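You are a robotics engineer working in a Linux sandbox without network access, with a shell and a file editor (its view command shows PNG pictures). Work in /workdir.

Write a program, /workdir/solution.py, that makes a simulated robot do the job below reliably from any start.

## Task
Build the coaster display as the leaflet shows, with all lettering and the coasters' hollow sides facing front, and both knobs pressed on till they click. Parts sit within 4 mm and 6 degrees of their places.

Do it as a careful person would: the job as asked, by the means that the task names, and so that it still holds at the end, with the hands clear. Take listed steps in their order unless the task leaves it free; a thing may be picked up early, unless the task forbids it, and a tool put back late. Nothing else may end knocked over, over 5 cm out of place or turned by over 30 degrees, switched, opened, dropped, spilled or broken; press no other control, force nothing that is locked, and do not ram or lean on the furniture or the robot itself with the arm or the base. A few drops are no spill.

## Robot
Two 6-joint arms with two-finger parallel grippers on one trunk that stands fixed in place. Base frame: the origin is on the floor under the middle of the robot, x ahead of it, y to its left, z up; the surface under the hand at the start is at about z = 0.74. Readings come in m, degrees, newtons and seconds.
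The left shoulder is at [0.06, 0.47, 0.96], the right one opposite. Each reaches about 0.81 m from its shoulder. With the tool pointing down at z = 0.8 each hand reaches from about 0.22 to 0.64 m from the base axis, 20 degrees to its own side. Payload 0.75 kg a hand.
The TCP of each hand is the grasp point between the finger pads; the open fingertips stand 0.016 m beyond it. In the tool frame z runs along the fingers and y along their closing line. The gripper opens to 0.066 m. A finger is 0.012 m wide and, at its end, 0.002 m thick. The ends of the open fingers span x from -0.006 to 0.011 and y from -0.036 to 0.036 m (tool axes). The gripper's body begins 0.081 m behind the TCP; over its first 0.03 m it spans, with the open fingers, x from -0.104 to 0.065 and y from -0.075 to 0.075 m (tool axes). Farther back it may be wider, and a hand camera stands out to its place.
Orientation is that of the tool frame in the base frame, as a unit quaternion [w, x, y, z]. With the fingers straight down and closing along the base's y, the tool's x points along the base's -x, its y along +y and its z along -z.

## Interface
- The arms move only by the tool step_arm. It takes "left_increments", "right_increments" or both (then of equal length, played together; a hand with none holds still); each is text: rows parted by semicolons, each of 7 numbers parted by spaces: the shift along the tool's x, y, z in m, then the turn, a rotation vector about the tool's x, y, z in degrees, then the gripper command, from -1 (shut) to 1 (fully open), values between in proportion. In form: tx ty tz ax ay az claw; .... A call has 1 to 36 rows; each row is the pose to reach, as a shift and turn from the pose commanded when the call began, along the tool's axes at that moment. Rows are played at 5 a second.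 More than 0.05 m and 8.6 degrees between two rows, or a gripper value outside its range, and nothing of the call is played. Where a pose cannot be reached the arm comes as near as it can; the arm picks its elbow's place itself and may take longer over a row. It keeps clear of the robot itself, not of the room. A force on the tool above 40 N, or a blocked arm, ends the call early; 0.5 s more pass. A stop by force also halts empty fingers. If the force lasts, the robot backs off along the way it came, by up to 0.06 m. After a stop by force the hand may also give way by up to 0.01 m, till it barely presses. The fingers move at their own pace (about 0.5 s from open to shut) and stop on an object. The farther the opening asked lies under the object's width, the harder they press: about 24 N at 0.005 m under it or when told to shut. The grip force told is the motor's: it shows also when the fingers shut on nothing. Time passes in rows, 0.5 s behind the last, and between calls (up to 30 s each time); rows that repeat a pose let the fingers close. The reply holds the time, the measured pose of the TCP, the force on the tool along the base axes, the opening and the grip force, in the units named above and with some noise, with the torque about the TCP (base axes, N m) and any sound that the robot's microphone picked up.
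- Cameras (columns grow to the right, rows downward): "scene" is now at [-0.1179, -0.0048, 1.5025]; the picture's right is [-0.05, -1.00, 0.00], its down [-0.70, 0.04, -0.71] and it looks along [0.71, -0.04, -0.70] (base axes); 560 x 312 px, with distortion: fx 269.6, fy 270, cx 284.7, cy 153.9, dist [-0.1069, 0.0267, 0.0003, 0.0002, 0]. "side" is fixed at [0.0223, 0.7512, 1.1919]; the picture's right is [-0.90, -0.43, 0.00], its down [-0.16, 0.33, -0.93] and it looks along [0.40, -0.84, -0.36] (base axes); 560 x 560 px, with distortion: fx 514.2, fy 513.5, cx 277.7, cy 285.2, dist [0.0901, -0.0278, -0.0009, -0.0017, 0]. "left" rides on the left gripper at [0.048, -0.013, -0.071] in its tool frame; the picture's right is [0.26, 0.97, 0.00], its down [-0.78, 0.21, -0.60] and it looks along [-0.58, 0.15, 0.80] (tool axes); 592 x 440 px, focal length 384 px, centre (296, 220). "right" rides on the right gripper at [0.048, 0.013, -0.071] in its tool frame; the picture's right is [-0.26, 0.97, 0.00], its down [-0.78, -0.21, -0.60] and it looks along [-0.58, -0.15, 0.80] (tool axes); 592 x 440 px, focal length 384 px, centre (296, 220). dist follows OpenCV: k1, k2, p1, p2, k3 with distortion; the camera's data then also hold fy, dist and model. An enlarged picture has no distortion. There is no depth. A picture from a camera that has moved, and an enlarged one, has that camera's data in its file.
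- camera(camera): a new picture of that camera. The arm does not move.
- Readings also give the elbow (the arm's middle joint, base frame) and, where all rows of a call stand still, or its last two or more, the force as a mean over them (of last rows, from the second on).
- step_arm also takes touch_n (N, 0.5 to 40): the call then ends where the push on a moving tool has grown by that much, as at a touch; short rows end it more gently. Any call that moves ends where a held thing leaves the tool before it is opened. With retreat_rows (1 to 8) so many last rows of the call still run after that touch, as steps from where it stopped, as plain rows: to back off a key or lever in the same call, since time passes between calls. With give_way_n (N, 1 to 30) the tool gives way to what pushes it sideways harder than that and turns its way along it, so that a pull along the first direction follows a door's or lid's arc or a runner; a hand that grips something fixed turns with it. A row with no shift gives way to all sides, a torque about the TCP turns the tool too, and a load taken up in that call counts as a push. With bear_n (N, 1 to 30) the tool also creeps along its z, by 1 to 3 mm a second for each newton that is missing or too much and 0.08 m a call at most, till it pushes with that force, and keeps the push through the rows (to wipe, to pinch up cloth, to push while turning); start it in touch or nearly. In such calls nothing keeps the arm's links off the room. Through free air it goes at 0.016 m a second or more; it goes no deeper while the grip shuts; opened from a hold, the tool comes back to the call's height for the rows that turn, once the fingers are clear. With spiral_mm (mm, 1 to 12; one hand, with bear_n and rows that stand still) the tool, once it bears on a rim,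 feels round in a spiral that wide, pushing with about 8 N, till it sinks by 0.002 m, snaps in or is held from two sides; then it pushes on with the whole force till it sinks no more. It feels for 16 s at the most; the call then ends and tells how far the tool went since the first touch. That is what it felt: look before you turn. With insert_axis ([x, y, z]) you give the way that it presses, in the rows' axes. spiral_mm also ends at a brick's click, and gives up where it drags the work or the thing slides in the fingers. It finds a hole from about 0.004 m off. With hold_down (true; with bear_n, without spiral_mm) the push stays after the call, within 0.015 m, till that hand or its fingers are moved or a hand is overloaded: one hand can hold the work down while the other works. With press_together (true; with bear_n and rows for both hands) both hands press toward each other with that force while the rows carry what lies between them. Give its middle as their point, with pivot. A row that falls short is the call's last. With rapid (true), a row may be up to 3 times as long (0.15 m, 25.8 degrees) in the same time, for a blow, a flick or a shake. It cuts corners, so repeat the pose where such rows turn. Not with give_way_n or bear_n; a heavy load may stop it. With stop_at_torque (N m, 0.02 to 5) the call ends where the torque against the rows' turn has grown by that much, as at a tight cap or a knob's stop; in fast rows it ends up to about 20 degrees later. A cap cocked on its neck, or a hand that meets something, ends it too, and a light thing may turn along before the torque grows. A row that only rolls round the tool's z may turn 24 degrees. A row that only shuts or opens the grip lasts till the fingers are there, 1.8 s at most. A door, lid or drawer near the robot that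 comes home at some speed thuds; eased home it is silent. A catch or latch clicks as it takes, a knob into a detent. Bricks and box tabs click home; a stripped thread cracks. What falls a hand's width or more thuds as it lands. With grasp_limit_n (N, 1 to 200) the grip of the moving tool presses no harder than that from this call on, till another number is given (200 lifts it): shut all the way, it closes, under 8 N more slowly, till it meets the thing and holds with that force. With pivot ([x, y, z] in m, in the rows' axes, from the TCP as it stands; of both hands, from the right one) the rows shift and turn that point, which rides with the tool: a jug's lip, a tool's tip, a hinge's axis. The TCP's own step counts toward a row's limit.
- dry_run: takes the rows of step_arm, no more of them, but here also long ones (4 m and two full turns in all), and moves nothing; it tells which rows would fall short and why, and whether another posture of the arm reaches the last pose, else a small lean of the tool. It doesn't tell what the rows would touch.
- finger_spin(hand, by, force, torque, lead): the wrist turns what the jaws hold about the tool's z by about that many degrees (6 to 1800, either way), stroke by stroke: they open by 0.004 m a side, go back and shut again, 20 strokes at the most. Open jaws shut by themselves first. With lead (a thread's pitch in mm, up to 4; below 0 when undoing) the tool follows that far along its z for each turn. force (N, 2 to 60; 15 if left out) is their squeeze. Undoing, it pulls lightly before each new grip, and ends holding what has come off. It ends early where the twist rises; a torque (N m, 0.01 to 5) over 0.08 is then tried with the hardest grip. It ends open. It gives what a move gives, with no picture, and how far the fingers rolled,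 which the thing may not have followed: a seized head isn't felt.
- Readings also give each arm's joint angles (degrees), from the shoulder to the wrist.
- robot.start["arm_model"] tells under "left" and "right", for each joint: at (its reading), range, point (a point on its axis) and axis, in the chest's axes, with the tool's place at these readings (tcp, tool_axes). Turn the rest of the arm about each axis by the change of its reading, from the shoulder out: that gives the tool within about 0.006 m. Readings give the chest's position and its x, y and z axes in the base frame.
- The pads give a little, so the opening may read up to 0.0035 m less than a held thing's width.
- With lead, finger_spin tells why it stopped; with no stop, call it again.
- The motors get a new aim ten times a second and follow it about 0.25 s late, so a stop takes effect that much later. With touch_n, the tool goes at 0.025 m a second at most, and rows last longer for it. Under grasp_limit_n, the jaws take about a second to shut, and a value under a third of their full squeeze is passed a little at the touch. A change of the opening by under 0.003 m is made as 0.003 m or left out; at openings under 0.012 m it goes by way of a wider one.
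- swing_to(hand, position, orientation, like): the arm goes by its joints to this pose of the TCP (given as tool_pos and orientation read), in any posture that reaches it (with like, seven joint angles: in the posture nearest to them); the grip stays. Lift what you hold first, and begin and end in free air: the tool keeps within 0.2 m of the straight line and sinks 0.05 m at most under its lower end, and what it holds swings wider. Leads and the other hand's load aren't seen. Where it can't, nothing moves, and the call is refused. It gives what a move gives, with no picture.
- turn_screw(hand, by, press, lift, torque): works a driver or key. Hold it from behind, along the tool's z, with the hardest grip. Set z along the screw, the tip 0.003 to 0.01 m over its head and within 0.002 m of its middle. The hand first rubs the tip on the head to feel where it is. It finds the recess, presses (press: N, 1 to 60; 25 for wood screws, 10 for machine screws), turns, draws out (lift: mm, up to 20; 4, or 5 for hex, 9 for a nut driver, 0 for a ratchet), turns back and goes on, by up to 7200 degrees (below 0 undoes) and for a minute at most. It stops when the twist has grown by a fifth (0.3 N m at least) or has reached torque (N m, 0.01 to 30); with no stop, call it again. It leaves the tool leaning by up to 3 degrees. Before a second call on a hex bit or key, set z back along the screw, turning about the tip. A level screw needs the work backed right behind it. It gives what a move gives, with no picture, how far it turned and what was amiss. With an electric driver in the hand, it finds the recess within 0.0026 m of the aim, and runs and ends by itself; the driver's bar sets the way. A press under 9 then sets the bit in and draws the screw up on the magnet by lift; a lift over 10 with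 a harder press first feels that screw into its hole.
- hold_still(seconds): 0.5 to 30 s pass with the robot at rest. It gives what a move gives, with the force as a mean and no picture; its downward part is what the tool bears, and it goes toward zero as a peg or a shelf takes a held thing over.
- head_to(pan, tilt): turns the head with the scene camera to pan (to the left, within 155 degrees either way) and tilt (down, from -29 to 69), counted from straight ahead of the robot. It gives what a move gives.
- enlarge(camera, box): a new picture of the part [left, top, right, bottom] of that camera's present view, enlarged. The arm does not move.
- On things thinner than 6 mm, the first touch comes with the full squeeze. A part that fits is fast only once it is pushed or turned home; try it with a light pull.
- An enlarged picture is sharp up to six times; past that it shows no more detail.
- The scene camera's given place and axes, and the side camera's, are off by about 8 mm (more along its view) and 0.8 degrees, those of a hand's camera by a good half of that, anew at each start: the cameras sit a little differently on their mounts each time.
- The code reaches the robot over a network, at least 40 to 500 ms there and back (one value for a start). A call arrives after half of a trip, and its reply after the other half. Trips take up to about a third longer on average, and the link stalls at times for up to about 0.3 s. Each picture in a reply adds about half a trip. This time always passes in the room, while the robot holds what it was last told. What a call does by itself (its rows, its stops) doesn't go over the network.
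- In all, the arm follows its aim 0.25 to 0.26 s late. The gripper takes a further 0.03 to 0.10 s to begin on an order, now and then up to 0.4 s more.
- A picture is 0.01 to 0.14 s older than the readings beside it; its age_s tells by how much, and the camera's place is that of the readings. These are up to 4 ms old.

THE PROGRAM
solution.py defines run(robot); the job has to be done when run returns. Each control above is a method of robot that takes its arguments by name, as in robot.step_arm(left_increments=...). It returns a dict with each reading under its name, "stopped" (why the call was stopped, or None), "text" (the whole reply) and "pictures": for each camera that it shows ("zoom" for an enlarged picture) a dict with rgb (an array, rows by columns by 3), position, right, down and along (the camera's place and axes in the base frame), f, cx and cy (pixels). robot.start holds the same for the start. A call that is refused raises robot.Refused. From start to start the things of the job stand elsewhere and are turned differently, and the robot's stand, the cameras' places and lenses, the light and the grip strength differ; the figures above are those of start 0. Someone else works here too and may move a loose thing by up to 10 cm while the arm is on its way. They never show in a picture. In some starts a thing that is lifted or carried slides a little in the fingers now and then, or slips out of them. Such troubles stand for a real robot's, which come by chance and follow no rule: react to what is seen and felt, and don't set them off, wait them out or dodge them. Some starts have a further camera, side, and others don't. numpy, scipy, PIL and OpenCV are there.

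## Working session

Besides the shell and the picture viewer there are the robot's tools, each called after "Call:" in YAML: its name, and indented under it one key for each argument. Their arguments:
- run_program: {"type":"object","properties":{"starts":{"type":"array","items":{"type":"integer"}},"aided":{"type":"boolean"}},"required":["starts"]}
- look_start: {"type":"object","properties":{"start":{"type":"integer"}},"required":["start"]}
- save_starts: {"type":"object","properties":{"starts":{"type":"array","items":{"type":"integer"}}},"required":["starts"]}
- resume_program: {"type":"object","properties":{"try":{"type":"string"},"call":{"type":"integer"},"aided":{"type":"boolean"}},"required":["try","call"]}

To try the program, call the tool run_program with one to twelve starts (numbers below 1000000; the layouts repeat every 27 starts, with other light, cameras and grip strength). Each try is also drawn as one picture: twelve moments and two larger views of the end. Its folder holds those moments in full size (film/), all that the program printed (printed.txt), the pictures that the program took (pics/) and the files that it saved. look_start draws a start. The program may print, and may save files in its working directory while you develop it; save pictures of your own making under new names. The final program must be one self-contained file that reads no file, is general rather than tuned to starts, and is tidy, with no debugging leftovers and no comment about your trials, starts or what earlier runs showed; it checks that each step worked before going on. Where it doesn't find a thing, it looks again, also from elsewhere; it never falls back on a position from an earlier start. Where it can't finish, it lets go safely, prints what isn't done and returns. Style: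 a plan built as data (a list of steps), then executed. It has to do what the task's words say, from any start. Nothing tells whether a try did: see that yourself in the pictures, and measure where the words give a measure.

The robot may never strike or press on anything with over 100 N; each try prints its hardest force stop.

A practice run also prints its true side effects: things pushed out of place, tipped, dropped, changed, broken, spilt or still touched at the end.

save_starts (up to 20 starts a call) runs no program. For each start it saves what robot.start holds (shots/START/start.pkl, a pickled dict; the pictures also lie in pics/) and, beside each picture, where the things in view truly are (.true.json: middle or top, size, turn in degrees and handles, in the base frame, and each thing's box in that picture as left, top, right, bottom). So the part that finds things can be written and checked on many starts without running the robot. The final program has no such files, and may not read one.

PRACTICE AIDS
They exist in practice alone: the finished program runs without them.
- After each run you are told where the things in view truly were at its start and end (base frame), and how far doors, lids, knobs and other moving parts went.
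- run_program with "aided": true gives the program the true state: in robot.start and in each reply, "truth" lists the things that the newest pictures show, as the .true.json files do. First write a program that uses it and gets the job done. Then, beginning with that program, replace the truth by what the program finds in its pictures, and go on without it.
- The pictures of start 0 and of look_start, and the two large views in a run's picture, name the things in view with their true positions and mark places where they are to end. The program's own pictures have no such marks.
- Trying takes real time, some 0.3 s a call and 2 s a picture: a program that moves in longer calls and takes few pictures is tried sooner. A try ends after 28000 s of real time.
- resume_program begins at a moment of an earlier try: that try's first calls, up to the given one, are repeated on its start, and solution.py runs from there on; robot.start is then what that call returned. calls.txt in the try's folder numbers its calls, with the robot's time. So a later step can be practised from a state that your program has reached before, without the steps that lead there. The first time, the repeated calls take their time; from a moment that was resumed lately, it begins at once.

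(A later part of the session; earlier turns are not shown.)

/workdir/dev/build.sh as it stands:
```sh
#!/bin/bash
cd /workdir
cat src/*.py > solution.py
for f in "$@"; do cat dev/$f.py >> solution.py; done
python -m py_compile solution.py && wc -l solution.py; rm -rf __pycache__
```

Call:
run_program:
  starts: [3026,339,205,53,362,98]
  aided: true

```text
start 3026: the program ran to its end; ended at 701 s after 475 calls; force stops 0; side effects: none; picture: runs/063_start3026/film.png
truly, at the start (base frame, m): terrazzo display plinth middle [0.501, 0.001, 0.777], turned -89.0 degrees; slotted oak riser middle [0.376, -0.001, 0.771], turned -89.0 degrees; purple display coaster middle [0.394, -0.321, 0.8], turned -89.0 degrees; blue display coaster middle [0.556, -0.302, 0.8], turned -89.0 degrees; green display coaster middle [0.286, -0.323, 0.8], turned -89.0 degrees; yellow display coaster middle [0.448, -0.304, 0.8], turned -89.0 degrees; orange display coaster middle [0.34, -0.306, 0.8], turned -89.0 degrees; red display coaster middle [0.502, -0.319, 0.8], turned -89.0 degrees; sign post middle [0.525, 0.341, 0.852], turned -89.0 degrees; sign post middle [0.526, 0.271, 0.852], turned -89.0 degrees; header sign middle [0.296, -0.002, 0.769], turned -89.0 degrees; black price tile middle [0.346, 0.303, 0.774], turned -89.0 degrees; white price tile middle [0.286, 0.302, 0.774], turned -89.0 degrees; post knob middle [0.435, 0.34, 0.762], turned -89.0 degrees; post knob middle [0.418, 0.241, 0.762], turned -166.0 degrees; coaster display work board middle [0.416, -0.001, 0.753], turned -89.0 degrees
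truly, at the end (base frame, m): terrazzo display plinth middle [0.366, -0.004, 0.777], turned -90.0 degrees; slotted oak riser middle [0.403, -0.003, 0.813], turned -90.0 degrees; purple display coaster middle [0.393, -0.321, 0.8], turned -89.0 degrees; blue display coaster middle [0.555, -0.302, 0.8], turned -89.0 degrees; green display coaster middle [0.285, -0.323, 0.8], turned -89.0 degrees; yellow display coaster middle [0.447, -0.304, 0.8], turned -89.0 degrees; orange display coaster middle [0.339, -0.306, 0.8], turned -89.0 degrees; red display coaster middle [0.501, -0.319, 0.8], turned -89.0 degrees; sign post middle [0.524, 0.341, 0.852], turned -89.0 degrees; sign post middle [0.525, 0.271, 0.852], turned -89.0 degrees; header sign middle [0.418, 0.443, 0.76], turned -179.0 degrees; black price tile middle [0.318, 0.049, 0.8], turned -90.0 degrees; white price tile middle [0.318, -0.057, 0.8], turned -90.0 degrees; post knob middle [0.434, 0.34, 0.762], turned -89.0 degrees; post knob middle [0.417, 0.241, 0.762], turned -166.0 degrees
back slot b 0.00 0.00 [0.774] | back TEST black tile [ 0. -5. -0.] [ 2. -8. 11.] | back z [0.806] | back slot b 0.55 0.89 [0.806] | Trouble: the black tile does not sit level in its slot. 315 | back slot b 0.98 0.38 [0.8] | back slot w 0.24 0.30 [0.774] | back TEST white tile [-0.  5.  0.] [ 1.  2. 10.] | back z [0.806] | back slot w 0.38 0.79 [0.806] | Trouble: the white tile does not sit level in its slot. 417 | back slot w 0.89 0.47 [0.8] | BUILT

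start 339: the program ran to its end; ended at 664 s after 473 calls; force stops 0; side effects: none; picture: runs/063_start339/film.png
truly, at the start (base frame, m): terrazzo display plinth middle [0.49, -0.026, 0.777], turned -89.0 degrees; slotted oak riser middle [0.365, -0.028, 0.771], turned -89.0 degrees; purple display coaster middle [0.383, -0.348, 0.8], turned -89.0 degrees; blue display coaster middle [0.545, -0.329, 0.8], turned -89.0 degrees; green display coaster middle [0.275, -0.35, 0.8], turned -89.0 degrees; yellow display coaster middle [0.437, -0.331, 0.8], turned -89.0 degrees; orange display coaster middle [0.329, -0.333, 0.8], turned -89.0 degrees; red display coaster middle [0.491, -0.346, 0.8], turned -89.0 degrees; sign post middle [0.515, 0.314, 0.852], turned -89.0 degrees; sign post middle [0.516, 0.244, 0.852], turned -89.0 degrees; header sign middle [0.285, -0.029, 0.769], turned -89.0 degrees; black price tile middle [0.336, 0.277, 0.774], turned -89.0 degrees; white price tile middle [0.276, 0.276, 0.774], turned -89.0 degrees; post knob middle [0.412, 0.288, 0.762], turned -62.0 degrees; post knob middle [0.426, 0.243, 0.762], turned -89.0 degrees; coaster display work board middle [0.405, -0.027, 0.753], turned -89.0 degrees
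truly, at the end (base frame, m): terrazzo display plinth middle [0.368, -0.013, 0.777], turned -86.0 degrees; slotted oak riser middle [0.404, -0.01, 0.813], turned 94.0 degrees; purple display coaster middle [0.383, -0.348, 0.8], turned -89.0 degrees; blue display coaster middle [0.545, -0.329, 0.8], turned -89.0 degrees; green display coaster middle [0.275, -0.349, 0.8], turned -89.0 degrees; yellow display coaster middle [0.437, -0.331, 0.8], turned -89.0 degrees; orange display coaster middle [0.329, -0.333, 0.8], turned -89.0 degrees; red display coaster middle [0.491, -0.346, 0.8], turned -89.0 degrees; sign post middle [0.514, 0.315, 0.852], turned -89.0 degrees; sign post middle [0.515, 0.245, 0.852], turned -89.0 degrees; header sign middle [0.422, -0.532, 0.76], turned 1.0 degrees; black price tile middle [0.316, 0.036, 0.8], turned -86.0 degrees; white price tile middle [0.324, -0.069, 0.8], turned -86.0 degrees; post knob middle [0.412, 0.288, 0.762], turned -62.0 degrees; post knob middle [0.425, 0.243, 0.762], turned -89.0 degrees
back slot b 0.00 0.00 [0.774] | back TEST black tile [ 0. -6. -0.] [  3. -10.  11.] | back z [0.806] | back slot b 0.60 0.87 [0.806] | Trouble: the black tile does not sit level in its slot. 312 | back slot b 0.89 0.39 [0.8] | back slot w 0.21 0.34 [0.774] | back TEST white tile [ 0. -5. -0.] [  3. -10.  10.] | back z [0.806] | back slot w 0.35 0.86 [0.806] | Trouble: the white tile does not sit level in its slot. 415 | back slot w 0.90 0.48 [0.8] | BUILT

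start 205: the program ran to its end; ended at 1977 s after 893 calls; force stops 0; side effects: none; picture: runs/063_start205/film.png
truly, at the start (base frame, m): terrazzo display plinth middle [0.559, -0.076, 0.777], turned -91.0 degrees; slotted oak riser middle [0.434, -0.074, 0.771], turned -91.0 degrees; purple display coaster middle [0.444, -0.395, 0.8], turned -91.0 degrees; blue display coaster middle [0.606, -0.38, 0.8], turned -91.0 degrees; green display coaster middle [0.336, -0.393, 0.8], turned -91.0 degrees; yellow display coaster middle [0.498, -0.379, 0.8], turned -91.0 degrees; orange display coaster middle [0.39, -0.378, 0.8], turned -91.0 degrees; red display coaster middle [0.552, -0.396, 0.8], turned -91.0 degrees; sign post middle [0.593, 0.264, 0.852], turned -91.0 degrees; sign post middle [0.592, 0.194, 0.852], turned -91.0 degrees; header sign middle [0.309, -0.026, 0.769], turned -92.0 degrees; black price tile middle [0.413, 0.231, 0.774], turned -91.0 degrees; white price tile middle [0.353, 0.232, 0.774], turned -91.0 degrees; post knob middle [0.518, 0.275, 0.762], turned -6.0 degrees; post knob middle [0.502, 0.176, 0.762], turned 118.0 degrees; coaster display work board middle [0.474, -0.075, 0.753], turned -91.0 degrees
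truly, at the end (base frame, m): terrazzo display plinth middle [0.383, -0.044, 0.777], turned -89.0 degrees; slotted oak riser middle [0.42, -0.043, 0.813], turned -89.0 degrees; purple display coaster middle [0.443, -0.394, 0.8], turned -91.0 degrees; blue display coaster middle [0.605, -0.38, 0.8], turned -91.0 degrees; green display coaster middle [0.335, -0.393, 0.8], turned -91.0 degrees; yellow display coaster middle [0.497, -0.379, 0.8], turned -91.0 degrees; orange display coaster middle [0.389, -0.378, 0.8], turned -91.0 degrees; red display coaster middle [0.551, -0.396, 0.8], turned -91.0 degrees; sign post middle [0.592, 0.264, 0.852], turned -91.0 degrees; sign post middle [0.591, 0.194, 0.852], turned -91.0 degrees; header sign middle [0.49, 0.429, 0.76], turned 179.0 degrees; black price tile middle [0.335, 0.009, 0.8], turned -89.0 degrees; white price tile middle [0.341, -0.106, 0.812], turned -89.0 degrees; post knob middle [0.517, 0.275, 0.762], turned -6.0 degrees; post knob middle [0.501, 0.176, 0.762], turned 118.0 degrees
back slot b 0.00 0.00 [0.774] | back TEST black tile [-0.  5. -0.] [ 2.  2. 11.] | back z [0.805] | back slot b 0.55 0.86 [0.805] | Trouble: the black tile does not sit level in its slot. 317 | back slot b 0.98 0.45 [0.8] | back slot w 0.21 0.30 [0.774] | back TEST white tile [ 0. -5.  0.] [ 4. -9. 12.] | back z [0.812] | Trouble: the white tile did not stay in its place. 415 | back slot w 0.00 0.27 [0.812] | back slot w 0.04 0.06 [0.812] | Trouble: the white tile is nowhere to be seen. 507 | back slot w 0.00 0.28 [0.812] | back slot w 0.04 0.08 [0.812] | Trouble: the white tile is nowhere to be seen. 607 | back slot w 0.00 0.26 [0.812] | back slot w 0.05 0.07 [0.812] | Trouble: the white tile is nowhere to be seen. 695 | back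 slot w 0.00 0.28 [0.812] | back slot w 0.04 0.08 [0.812] | Trouble: the white tile is nowhere to be seen. 782 | back slot w 0.00 0.28 [0.812] | back slot w 0.04 0.08 [0.812] | Trouble: the white tile is nowhere to be seen. 880 | UNDONE mount2 ('white tile',)

start 53: the program ran to its end; ended at 606 s after 418 calls; force stops 0; side effects: none; picture: runs/063_start53/film.png
truly, at the start (base frame, m): terrazzo display plinth middle [0.574, -0.045, 0.777], turned 88.0 degrees; slotted oak riser middle [0.462, -0.131, 0.771], turned 93.0 degrees; purple display coaster middle [0.488, -0.376, 0.8], turned -89.0 degrees; blue display coaster middle [0.65, -0.356, 0.8], turned -89.0 degrees; green display coaster middle [0.38, -0.378, 0.8], turned -89.0 degrees; yellow display coaster middle [0.542, -0.358, 0.8], turned -89.0 degrees; orange display coaster middle [0.434, -0.361, 0.8], turned -89.0 degrees; red display coaster middle [0.596, -0.373, 0.8], turned -89.0 degrees; sign post middle [0.613, 0.288, 0.852], turned -89.0 degrees; sign post middle [0.615, 0.218, 0.852], turned -89.0 degrees; header sign middle [0.387, -0.058, 0.769], turned -89.0 degrees; black price tile middle [0.434, 0.248, 0.774], turned -89.0 degrees; white price tile middle [0.374, 0.247, 0.774], turned -89.0 degrees; post knob middle [0.531, 0.333, 0.762], turned 139.0 degrees; post knob middle [0.533, 0.226, 0.762], turned -35.0 degrees; coaster display work board middle [0.507, -0.055, 0.753], turned -89.0 degrees
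truly, at the end (base frame, m): terrazzo display plinth middle [0.411, -0.025, 0.777], turned 94.0 degrees; slotted oak riser middle [0.374, -0.028, 0.813], turned 94.0 degrees; purple display coaster middle [0.487, -0.376, 0.8], turned -89.0 degrees; blue display coaster middle [0.649, -0.355, 0.8], turned -89.0 degrees; green display coaster middle [0.379, -0.378, 0.8], turned -89.0 degrees; yellow display coaster middle [0.541, -0.358, 0.8], turned -89.0 degrees; orange display coaster middle [0.433, -0.361, 0.8], turned -89.0 degrees; red display coaster middle [0.595, -0.373, 0.8], turned -89.0 degrees; sign post middle [0.613, 0.288, 0.852], turned -89.0 degrees; sign post middle [0.614, 0.218, 0.852], turned -89.0 degrees; header sign middle [0.504, 0.389, 0.76], turned 1.0 degrees; black price tile middle [0.462, -0.075, 0.8], turned 94.0 degrees; white price tile middle [0.456, 0.03, 0.8], turned 94.0 degrees; post knob middle [0.53, 0.333, 0.762], turned 139.0 degrees; post knob middle [0.532, 0.226, 0.762], turned -35.0 degrees
back slot b 0.00 0.00 [0.774] | back TEST black tile [-0.  5.  0.] [ 1. -0.  7.] | back z [0.8] | back slot b 1.00 0.33 [0.8] | back slot w 0.01 0.14 [0.774] | back TEST white tile [-0.  6.  0.] [ 2.  2. 11.] | back z [0.806] | back slot w 0.40 0.76 [0.806] | Trouble: the white tile does not sit level in its slot. 360 | back slot w 0.86 0.33 [0.8] | BUILT

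start 362: the program ran to its end; ended at 861 s after 504 calls; force stops 0; side effects: none; picture: runs/063_start362/film.png
truly, at the start (base frame, m): terrazzo display plinth middle [0.497, -0.045, 0.777], turned -90.0 degrees; slotted oak riser middle [0.335, -0.007, 0.771], turned -90.0 degrees; purple display coaster middle [0.388, -0.365, 0.8], turned -90.0 degrees; blue display coaster middle [0.549, -0.348, 0.8], turned -90.0 degrees; green display coaster middle [0.28, -0.366, 0.8], turned -90.0 degrees; yellow display coaster middle [0.441, -0.349, 0.8], turned -90.0 degrees; orange display coaster middle [0.333, -0.35, 0.8], turned -90.0 degrees; red display coaster middle [0.496, -0.365, 0.8], turned -90.0 degrees; sign post middle [0.525, 0.296, 0.852], turned -90.0 degrees; sign post middle [0.525, 0.226, 0.852], turned -90.0 degrees; header sign middle [0.292, -0.046, 0.769], turned -90.0 degrees; black price tile middle [0.345, 0.259, 0.774], turned -90.0 degrees; white price tile middle [0.285, 0.259, 0.774], turned -90.0 degrees; post knob middle [0.459, 0.337, 0.762], turned 126.0 degrees; post knob middle [0.449, 0.223, 0.762], turned -90.0 degrees; coaster display work board middle [0.412, -0.045, 0.753], turned -90.0 degrees
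truly, at the end (base frame, m): terrazzo display plinth middle [0.379, -0.022, 0.777], turned -80.0 degrees; slotted oak riser middle [0.416, -0.016, 0.813], turned -80.0 degrees; purple display coaster middle [0.387, -0.365, 0.8], turned -90.0 degrees; blue display coaster middle [0.549, -0.348, 0.8], turned -90.0 degrees; green display coaster middle [0.279, -0.366, 0.8], turned -90.0 degrees; yellow display coaster middle [0.441, -0.348, 0.8], turned -90.0 degrees; orange display coaster middle [0.333, -0.349, 0.8], turned -90.0 degrees; red display coaster middle [0.495, -0.364, 0.8], turned -90.0 degrees; sign post middle [0.524, 0.296, 0.852], turned -90.0 degrees; sign post middle [0.524, 0.226, 0.852], turned -90.0 degrees; header sign middle [0.417, 0.4, 0.76], turned -180.0 degrees; black price tile middle [0.323, 0.022, 0.8], turned -80.0 degrees; white price tile middle [0.341, -0.082, 0.8], turned -80.0 degrees; post knob middle [0.459, 0.338, 0.762], turned 126.0 degrees; post knob middle [0.448, 0.224, 0.762], turned -90.0 degrees
back slot b 0.00 0.00 [0.774] | back TEST black tile [-1.  6.  0.] [ 0.  2. 10.] | back z [0.806] | back slot b 0.54 0.78 [0.806] | Trouble: the black tile does not sit level in its slot. 342 | back slot b 0.97 0.42 [0.8] | back slot w 0.23 0.36 [0.774] | back TEST white tile [-1.  6.  0.] [ 1.  2. 10.] | back z [0.805] | back slot w 0.37 0.79 [0.805] | Trouble: the white tile does not sit level in its slot. 445 | back slot w 0.95 0.50 [0.8] | BUILT

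start 98: the program ran to its end; ended at 718 s after 479 calls; force stops 0; side effects: none; picture: runs/063_start98/film.png
truly, at the start (base frame, m): terrazzo display plinth middle [0.544, -0.055, 0.777], turned -89.0 degrees; slotted oak riser middle [0.419, -0.057, 0.771], turned -89.0 degrees; purple display coaster middle [0.437, -0.377, 0.8], turned -89.0 degrees; blue display coaster middle [0.598, -0.358, 0.8], turned -89.0 degrees; green display coaster middle [0.329, -0.378, 0.8], turned -89.0 degrees; yellow display coaster middle [0.49, -0.36, 0.8], turned -89.0 degrees; orange display coaster middle [0.382, -0.362, 0.8], turned -89.0 degrees; red display coaster middle [0.545, -0.375, 0.8], turned -89.0 degrees; sign post middle [0.569, 0.285, 0.852], turned -89.0 degrees; sign post middle [0.57, 0.215, 0.852], turned -89.0 degrees; header sign middle [0.339, -0.058, 0.769], turned -89.0 degrees; black price tile middle [0.389, 0.248, 0.774], turned -89.0 degrees; white price tile middle [0.329, 0.247, 0.774], turned -89.0 degrees; post knob middle [0.478, 0.263, 0.762], turned -138.0 degrees; post knob middle [0.48, 0.214, 0.762], turned -89.0 degrees; coaster display work board middle [0.459, -0.056, 0.753], turned -89.0 degrees
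truly, at the end (base frame, m): terrazzo display plinth middle [0.373, -0.026, 0.777], turned -88.0 degrees; slotted oak riser middle [0.411, -0.025, 0.813], turned -88.0 degrees; purple display coaster middle [0.436, -0.376, 0.8], turned -89.0 degrees; blue display coaster middle [0.598, -0.358, 0.8], turned -89.0 degrees; green display coaster middle [0.328, -0.378, 0.8], turned -89.0 degrees; yellow display coaster middle [0.49, -0.36, 0.8], turned -89.0 degrees; orange display coaster middle [0.382, -0.361, 0.8], turned -89.0 degrees; red display coaster middle [0.544, -0.375, 0.8], turned -89.0 degrees; sign post middle [0.568, 0.286, 0.852], turned -89.0 degrees; sign post middle [0.569, 0.216, 0.852], turned -89.0 degrees; header sign middle [0.459, 0.448, 0.76], turned -179.0 degrees; black price tile middle [0.324, 0.024, 0.8], turned -88.0 degrees; white price tile middle [0.328, -0.081, 0.8], turned -88.0 degrees; post knob middle [0.478, 0.263, 0.762], turned -138.0 degrees; post knob middle [0.479, 0.214, 0.762], turned -89.0 degrees
back slot b 0.00 0.00 [0.774] | back TEST black tile [-0.  5.  0.] [ 1.  3. 10.] | back z [0.806] | back slot b 0.40 0.76 [0.806] | Trouble: the black tile does not sit level in its slot. 317 | back slot b 1.00 0.37 [0.8] | back slot w 0.25 0.32 [0.774] | back TEST white tile [ 0. -6.  0.] [  2. -10.  12.] | back z [0.806] | back slot w 0.42 0.75 [0.806] | Trouble: the white tile does not sit level in its slot. 418 | back slot w 0.92 0.52 [0.8] | BUILT
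```

```bash
cd /workdir; for f in runs/061*/printed.txt; do echo -n "$(echo $f | cut -c15-18): "; tr '\n' '|' < $f | cut -c1-250; echo; done; echo; for f in runs/0[3-5]*/log.txt; do if ! grep -q TEST $f; then awk -v r=$(echo $f | cut -d/ -f2) '/> take|> put/{last=$0} /Trouble/ && /left the tool|slipped/{print r, last, "||", $0}' $f; fi; done | sed 's/Trouble: a move ended early: //' | cut -c1-130
```

```text
3024: Trouble: a move ended early: stopped in row 36 (left hand): the held thing left the tool; the commanded pose is now the measured one.|The display is built.|

3025: The display is built.|

3026: The display is built.|

3027: The display is built.|

3028: Trouble: a move ended early: stopped in row 20 (left hand): the held thing left the tool; the commanded pose is now the measured one.|The display is built.|

3029: Trouble: a move ended early: stopped in row 6 (right hand): the held thing left the tool; the commanded pose is now the measured one.|The display is built.|

3030: Trouble: a move ended early: stopped in row 9 (left hand): the held thing left the tool; the commanded pose is now the measured one.|The display is built.|

3031: The display is built.|

3032: Trouble: the post 2 slipped out of the fingers.|The display is built.|

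3033: The display is built.|

3034: The display is built.|

3035: The display is built.|


033_start176  > put sign on  t=258 call 132 || stopped in row 3 (left hand): the held thing left the tool; the commanded pose is n
044_start333  > put riser on  t=189 call 92 || stopped in row 4 (right hand): the held thing left the tool; the commanded pose is 
048_start44  > put riser on plinth t=513 call 296 || stopped in row 3 (right hand): the held thing left the tool; the commanded po
048_start53  > put riser on  t=177 call 91 || stopped in row 7 (right hand): the held thing left the tool; the commanded pose is n
050_start68  > put sign on plinth t=1503 call 868 || stopped in row 7 (right hand): the held thing left the tool; the commanded po
```

```bash
cd /workdir; head -3 runs/061_start3024/calls.txt | cut -c1-200; for s in 3024 3028 3029 3030; do grep -n -i "left the tool\|stopped" runs/061_start$s/calls.txt | cut -c1-160; done; grep -l "slipped\|left the tool" runs/*/printed.txt | wc -l; grep -H "slipped\|left the tool" runs/0[0-2]*/printed.txt runs/0[3-5]*/printed.txt | cut -c6-120 | head -30
```

```text
1 1.8 s swing_to
2 3.6 s swing_to
3 4.7 s head_to
24
020_start0/printed.txt:TROUBLE the fingers did not close on the knob 1 750 | back: the knob 1 slipped out of the fi
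020_start1/printed.txt:back: the knob 1 slipped out of the fingers | TROUBLE the knob 1 slipped out of the fingers 
020_start3/printed.txt:TROUBLE the move was stopped: stopped in row 6 (left hand): the force on the tool passed its
027_start56/printed.txt:Trouble: the move was stopped: stopped in row 7 (right hand): the held thing left the tool 
027_start67/printed.txt:Trouble: the move was stopped: stopped in row 13 (left hand): the held thing left the tool 
028_start83/printed.txt:Trouble: the riser is not where it was. 76 | Trouble: TEST drop of riser. 117 | Trouble: TE
030_start111/printed.txt:Trouble: TEST drop of riser there. 95 | Trouble: TEST drop of sign here. 146 | Trouble: TE
031_start161/printed.txt:Trouble: TEST drop of post 1 8/27. 289 | Trouble: the post 2 slipped out of the fingers. 4
033_start176/printed.txt:Trouble: a move ended early: stopped in row 3 (left hand): the held thing left the tool; t
036_start1004/printed.txt:Trouble: a move ended early: stopped in row 35 (left hand): the held thing left the tool;
036_start1004/printed.txt:Trouble: a move ended early: stopped in row 9 (left hand): the held thing left the tool; 
039_start71/printed.txt:Trouble: the post 1 slipped out of the fingers. 317 | Trouble: the left hand does not get t
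044_start333/printed.txt:Trouble: a move ended early: stopped in row 4 (right hand): the held thing left the tool; 
045_start2042/printed.txt:Trouble: a move ended early: stopped in row 15 (left hand): the held thing left the tool;
048_start44/printed.txt:Trouble: a move ended early: stopped in row 3 (right hand): the held thing left the tool;  
048_start53/printed.txt:Trouble: a move ended early: stopped in row 7 (right hand): the held thing left the tool;  
050_start68/printed.txt:Trouble: the plinth is not where it was. 160 | Trouble: a move ended early: stopped in row 
055_start400/printed.txt:Trouble: TEST riser 13. 95 | Trouble: a move ended early: stopped in row 5 (right hand): t
056_start410/printed.txt:Trouble: TEST riser 14. 94 | Trouble: a move ended early: stopped in row 5 (right hand): t
```

View /workdir/runs/061_start3035/film.png

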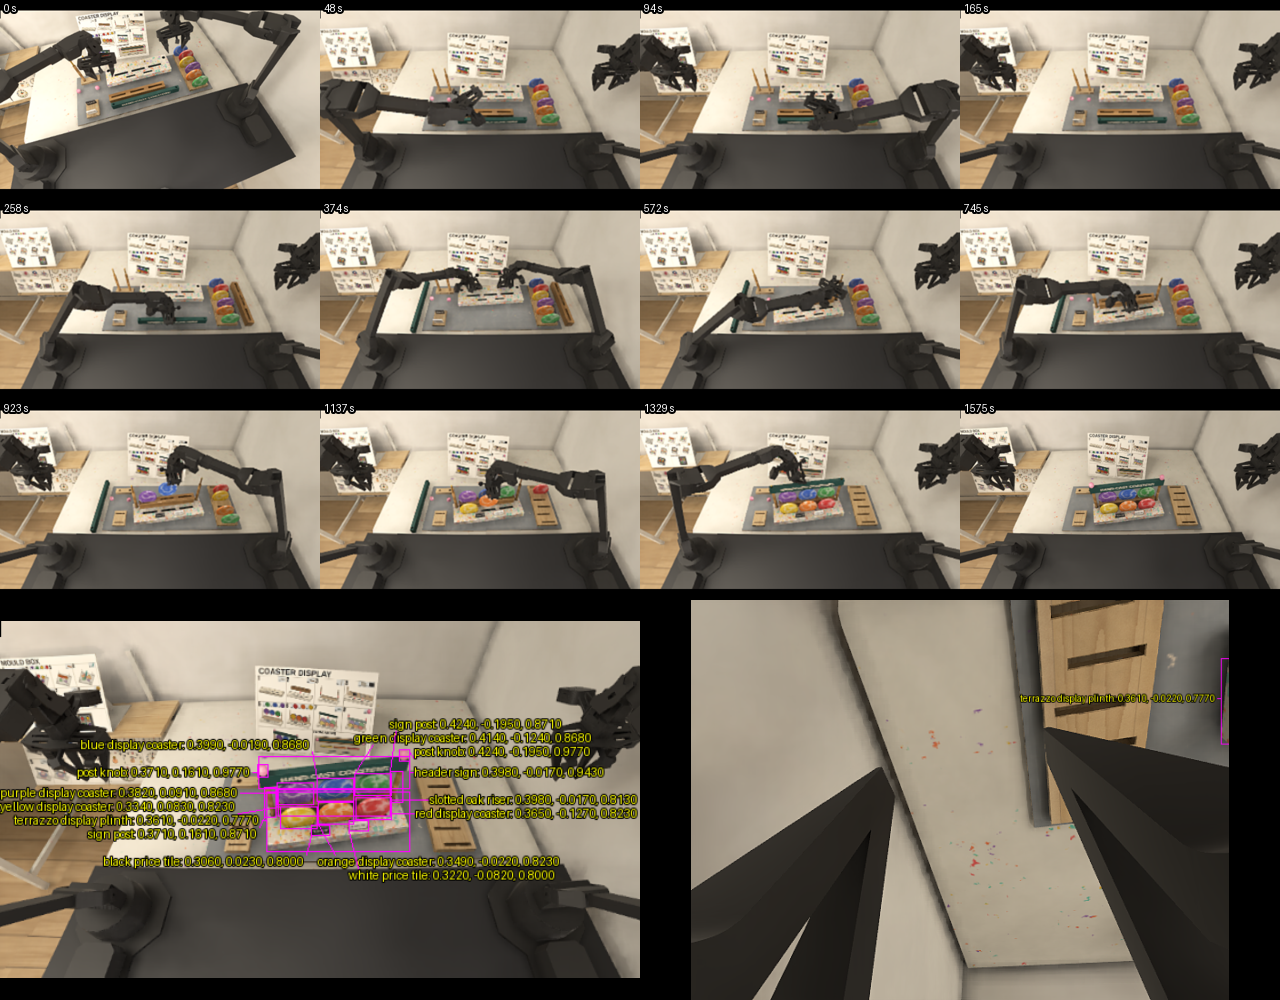

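```bash
cd /workdir; grep -A6 "slide_plinth" runs/063_start362/log.txt | cut -c1-150; grep -n "def best_handle" -A22 src/70_choice.py; cat dev/slides.py | head -30
```

```text
 > slide_plinth [-121.34   32.78    0.34] False t=333 call 177
   look 12 plinth 0.97 part [-0.05  0.15  0.04  0.   -0.    0.05] arm [-0.36  0.05 -0.28]
   look 13 plinth 0.95 part [-0.   -0.03 -0.    0.    0.   -0.03] arm [1.27 0.83 0.29]
 > take riser right 0.0 t=447 call 249
   look 14 riser 1.00 part [-0.12  0.04 -0.    0.   -0.   -0.07] arm [ 1.91 -0.52 -0.  ]
   look 15 riser 0.97 part [ 0.01 -0.33 -0.38 -0.7   0.02  0.16] arm [ 0.43  0.43 -0.24]
 > put riser on plinth t=484 call 267
146:def best_handle(bench, arm, goal, handles):
147-    """A handle of the plinth on an arm's own side, and a hold on it that serves up to the goal."""
148-    plinth, options = bench["plinth"], []
149-    stages = between(plinth.T, goal, np.linspace(0, 1, 4))
150-    outward = plinth.T[:3, 1] * np.sign(plinth.T[1, 1]) * SIDES[arm.side]
151-    for rank, handle in enumerate(handles):
152-        holds = handle.holds.reshape(-1, 4, 4)
153-        palms = carry(plinth.T @ holds, PALM_BALLS[:, :3])
154-        holds = holds[clearance(palms, PALM_BALLS[:, 3], [plinth]) > 4 * MM]
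155-        cost = np.max([visit_costs(bench, arm, handle, T @ holds, [plinth]) for T in stages], 0)
156-        q = arm.solve(stages[:, None] @ holds)
157-        cost[abs(np.diff(q, axis=0)).max((0, 2)) > 25 * DEG] = np.inf
158-        centres, radii = arm.balls(q[0], handle.gap)
159-        cost[((centres - plinth.middle) @ outward - radii).min(1) < 8 * MM] = np.inf
160-        cost += 1.5 * (rank + abs(holds[:, 1, 1]))
161-        options.append((cost.min(), handle, holds[cost.argmin()]))
162-    cost, handle, hold = min(options, key=lambda option: option[0])
163-    if not np.isfinite(cost):
164-        raise Failed(f"the {arm.side} hand cannot reach the plinth")
165-    return handle, hold
exec(open('/workdir/dev/replay.py').read())
for f in sorted(sum([glob.glob(f'/workdir/runs/{a}*/states.pkl') for a in sys.argv[1:]],[])):
    S=pickle.load(open(f,'rb')); out=[]; k=0
    D=[pickle.loads(s[0])['arms'][s[2]=='right'] for s in S]
    for n in range(len(S)-1):
        a,b=D[n],D[n+1]; k=k+1 if a['held'] else 0
        if a['held'] and S[n+1][3]==a['held']:
            d=mmdeg(b['in_hand']@inv(a['in_hand']))
            if norm(d[[0,2]])>4.5 or abs(d[4])>5: out.append('%s#%d.%d(%.0f %.0f %.0f°)'%(a['held'],n,k,d[0],d[2],d[4]))
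    print(f.split('/')[3],*out[:8])
```

```bash
cd /workdir; dev/build.sh; awk 'length>100{print FILENAME": "FNR}' solution.py; diff /tmp/solution_061.py solution.py; cp solution.py /tmp/solution_064.py; rm -rf /tmp/src_064; cp -r src /tmp/src_064
```

```text
2461 solution.py
309a310,314
> # A tile that has caught on an end of its slot leans by some angle, with one corner on the floor.
> CAUGHT_TILE = np.array([
>     at(y=end * (28 - 12 / np.tan(lean))) @ pose(turn=X * end * lean) @ at(y=end * 25)
>     for end in (1, -1) for lean in np.array([14, 15.5, 17, 19, 21, 24]) * DEG])
> 
1038a1044,1045
>         if norm(twist(inv(arm.tool()) @ T)[3:]) > 8 * DEG:
>             self.glide(arm, T, 0.003)
1067,1068c1074,1075
<     off = abs(twist(inv(place.T @ KINDS[part.kind].turns) @ part.T))
<     return part.base is place.base and (off < np.repeat([7 * MM, 15 * DEG], 3)).all(1).any()
---
>     off = abs(twist(inv(place.T @ KINDS[part.kind].turns) @ part.T)) / np.repeat([MM, DEG], 3)
>     return part.base is place.base and (off < [7, 7, 7, 8, 15, 15]).all(1).any()
1288c1295
<         """Looks whether a lost part has stayed in, or fallen into, a slot; tells if it has."""
---
>         """Looks whether a part is in a slot, be it only by a corner; tells if it is."""
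1290c1297
<         views = [self.zoom(part.points)]
---
>         views, scene = [self.zoom(part.points)], self.scene()
1293,1296c1300,1310
<         fit(views, [part], self.scene(), [self.play_of(part)], 5)
<         good, count = matches(views, part, self.scene())
<         ahead, _, above = carry(inv(place.T), part.middle[None])[0] - part.shape.middle
<         if good < 0.55 * max(count, 30) or np.hypot(ahead, above) > 2 * MM:
---
> 
>         def tried(T, favour):
>             part.T = T
>             fit(views, [part], scene, [self.play_of(part)], 5)
>             good, count = matches(views, part, scene)
>             ahead, _, above = carry(inv(T), part.middle[None])[0] - part.shape.middle
>             return favour * good / max(count, 30) * (np.hypot(ahead, above) < 2 * MM), part.T
> 
>         caught = place.T @ CAUGHT_TILE if part.kind == "tile" else []
>         shown, part.T = best_of([tried(place.T, 1), *(tried(T, 0.9) for T in caught)])
>         if shown < 0.55:
2352a2367,2370
>     if part.kind == "tile":     # a hand near it hides too much of it
>         withdraw(bench)
>         if not (bench.find_in_slot(part, place) and rests_in(part, place)):
>             raise Failed(f"the {name} does not sit level in its slot")
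```

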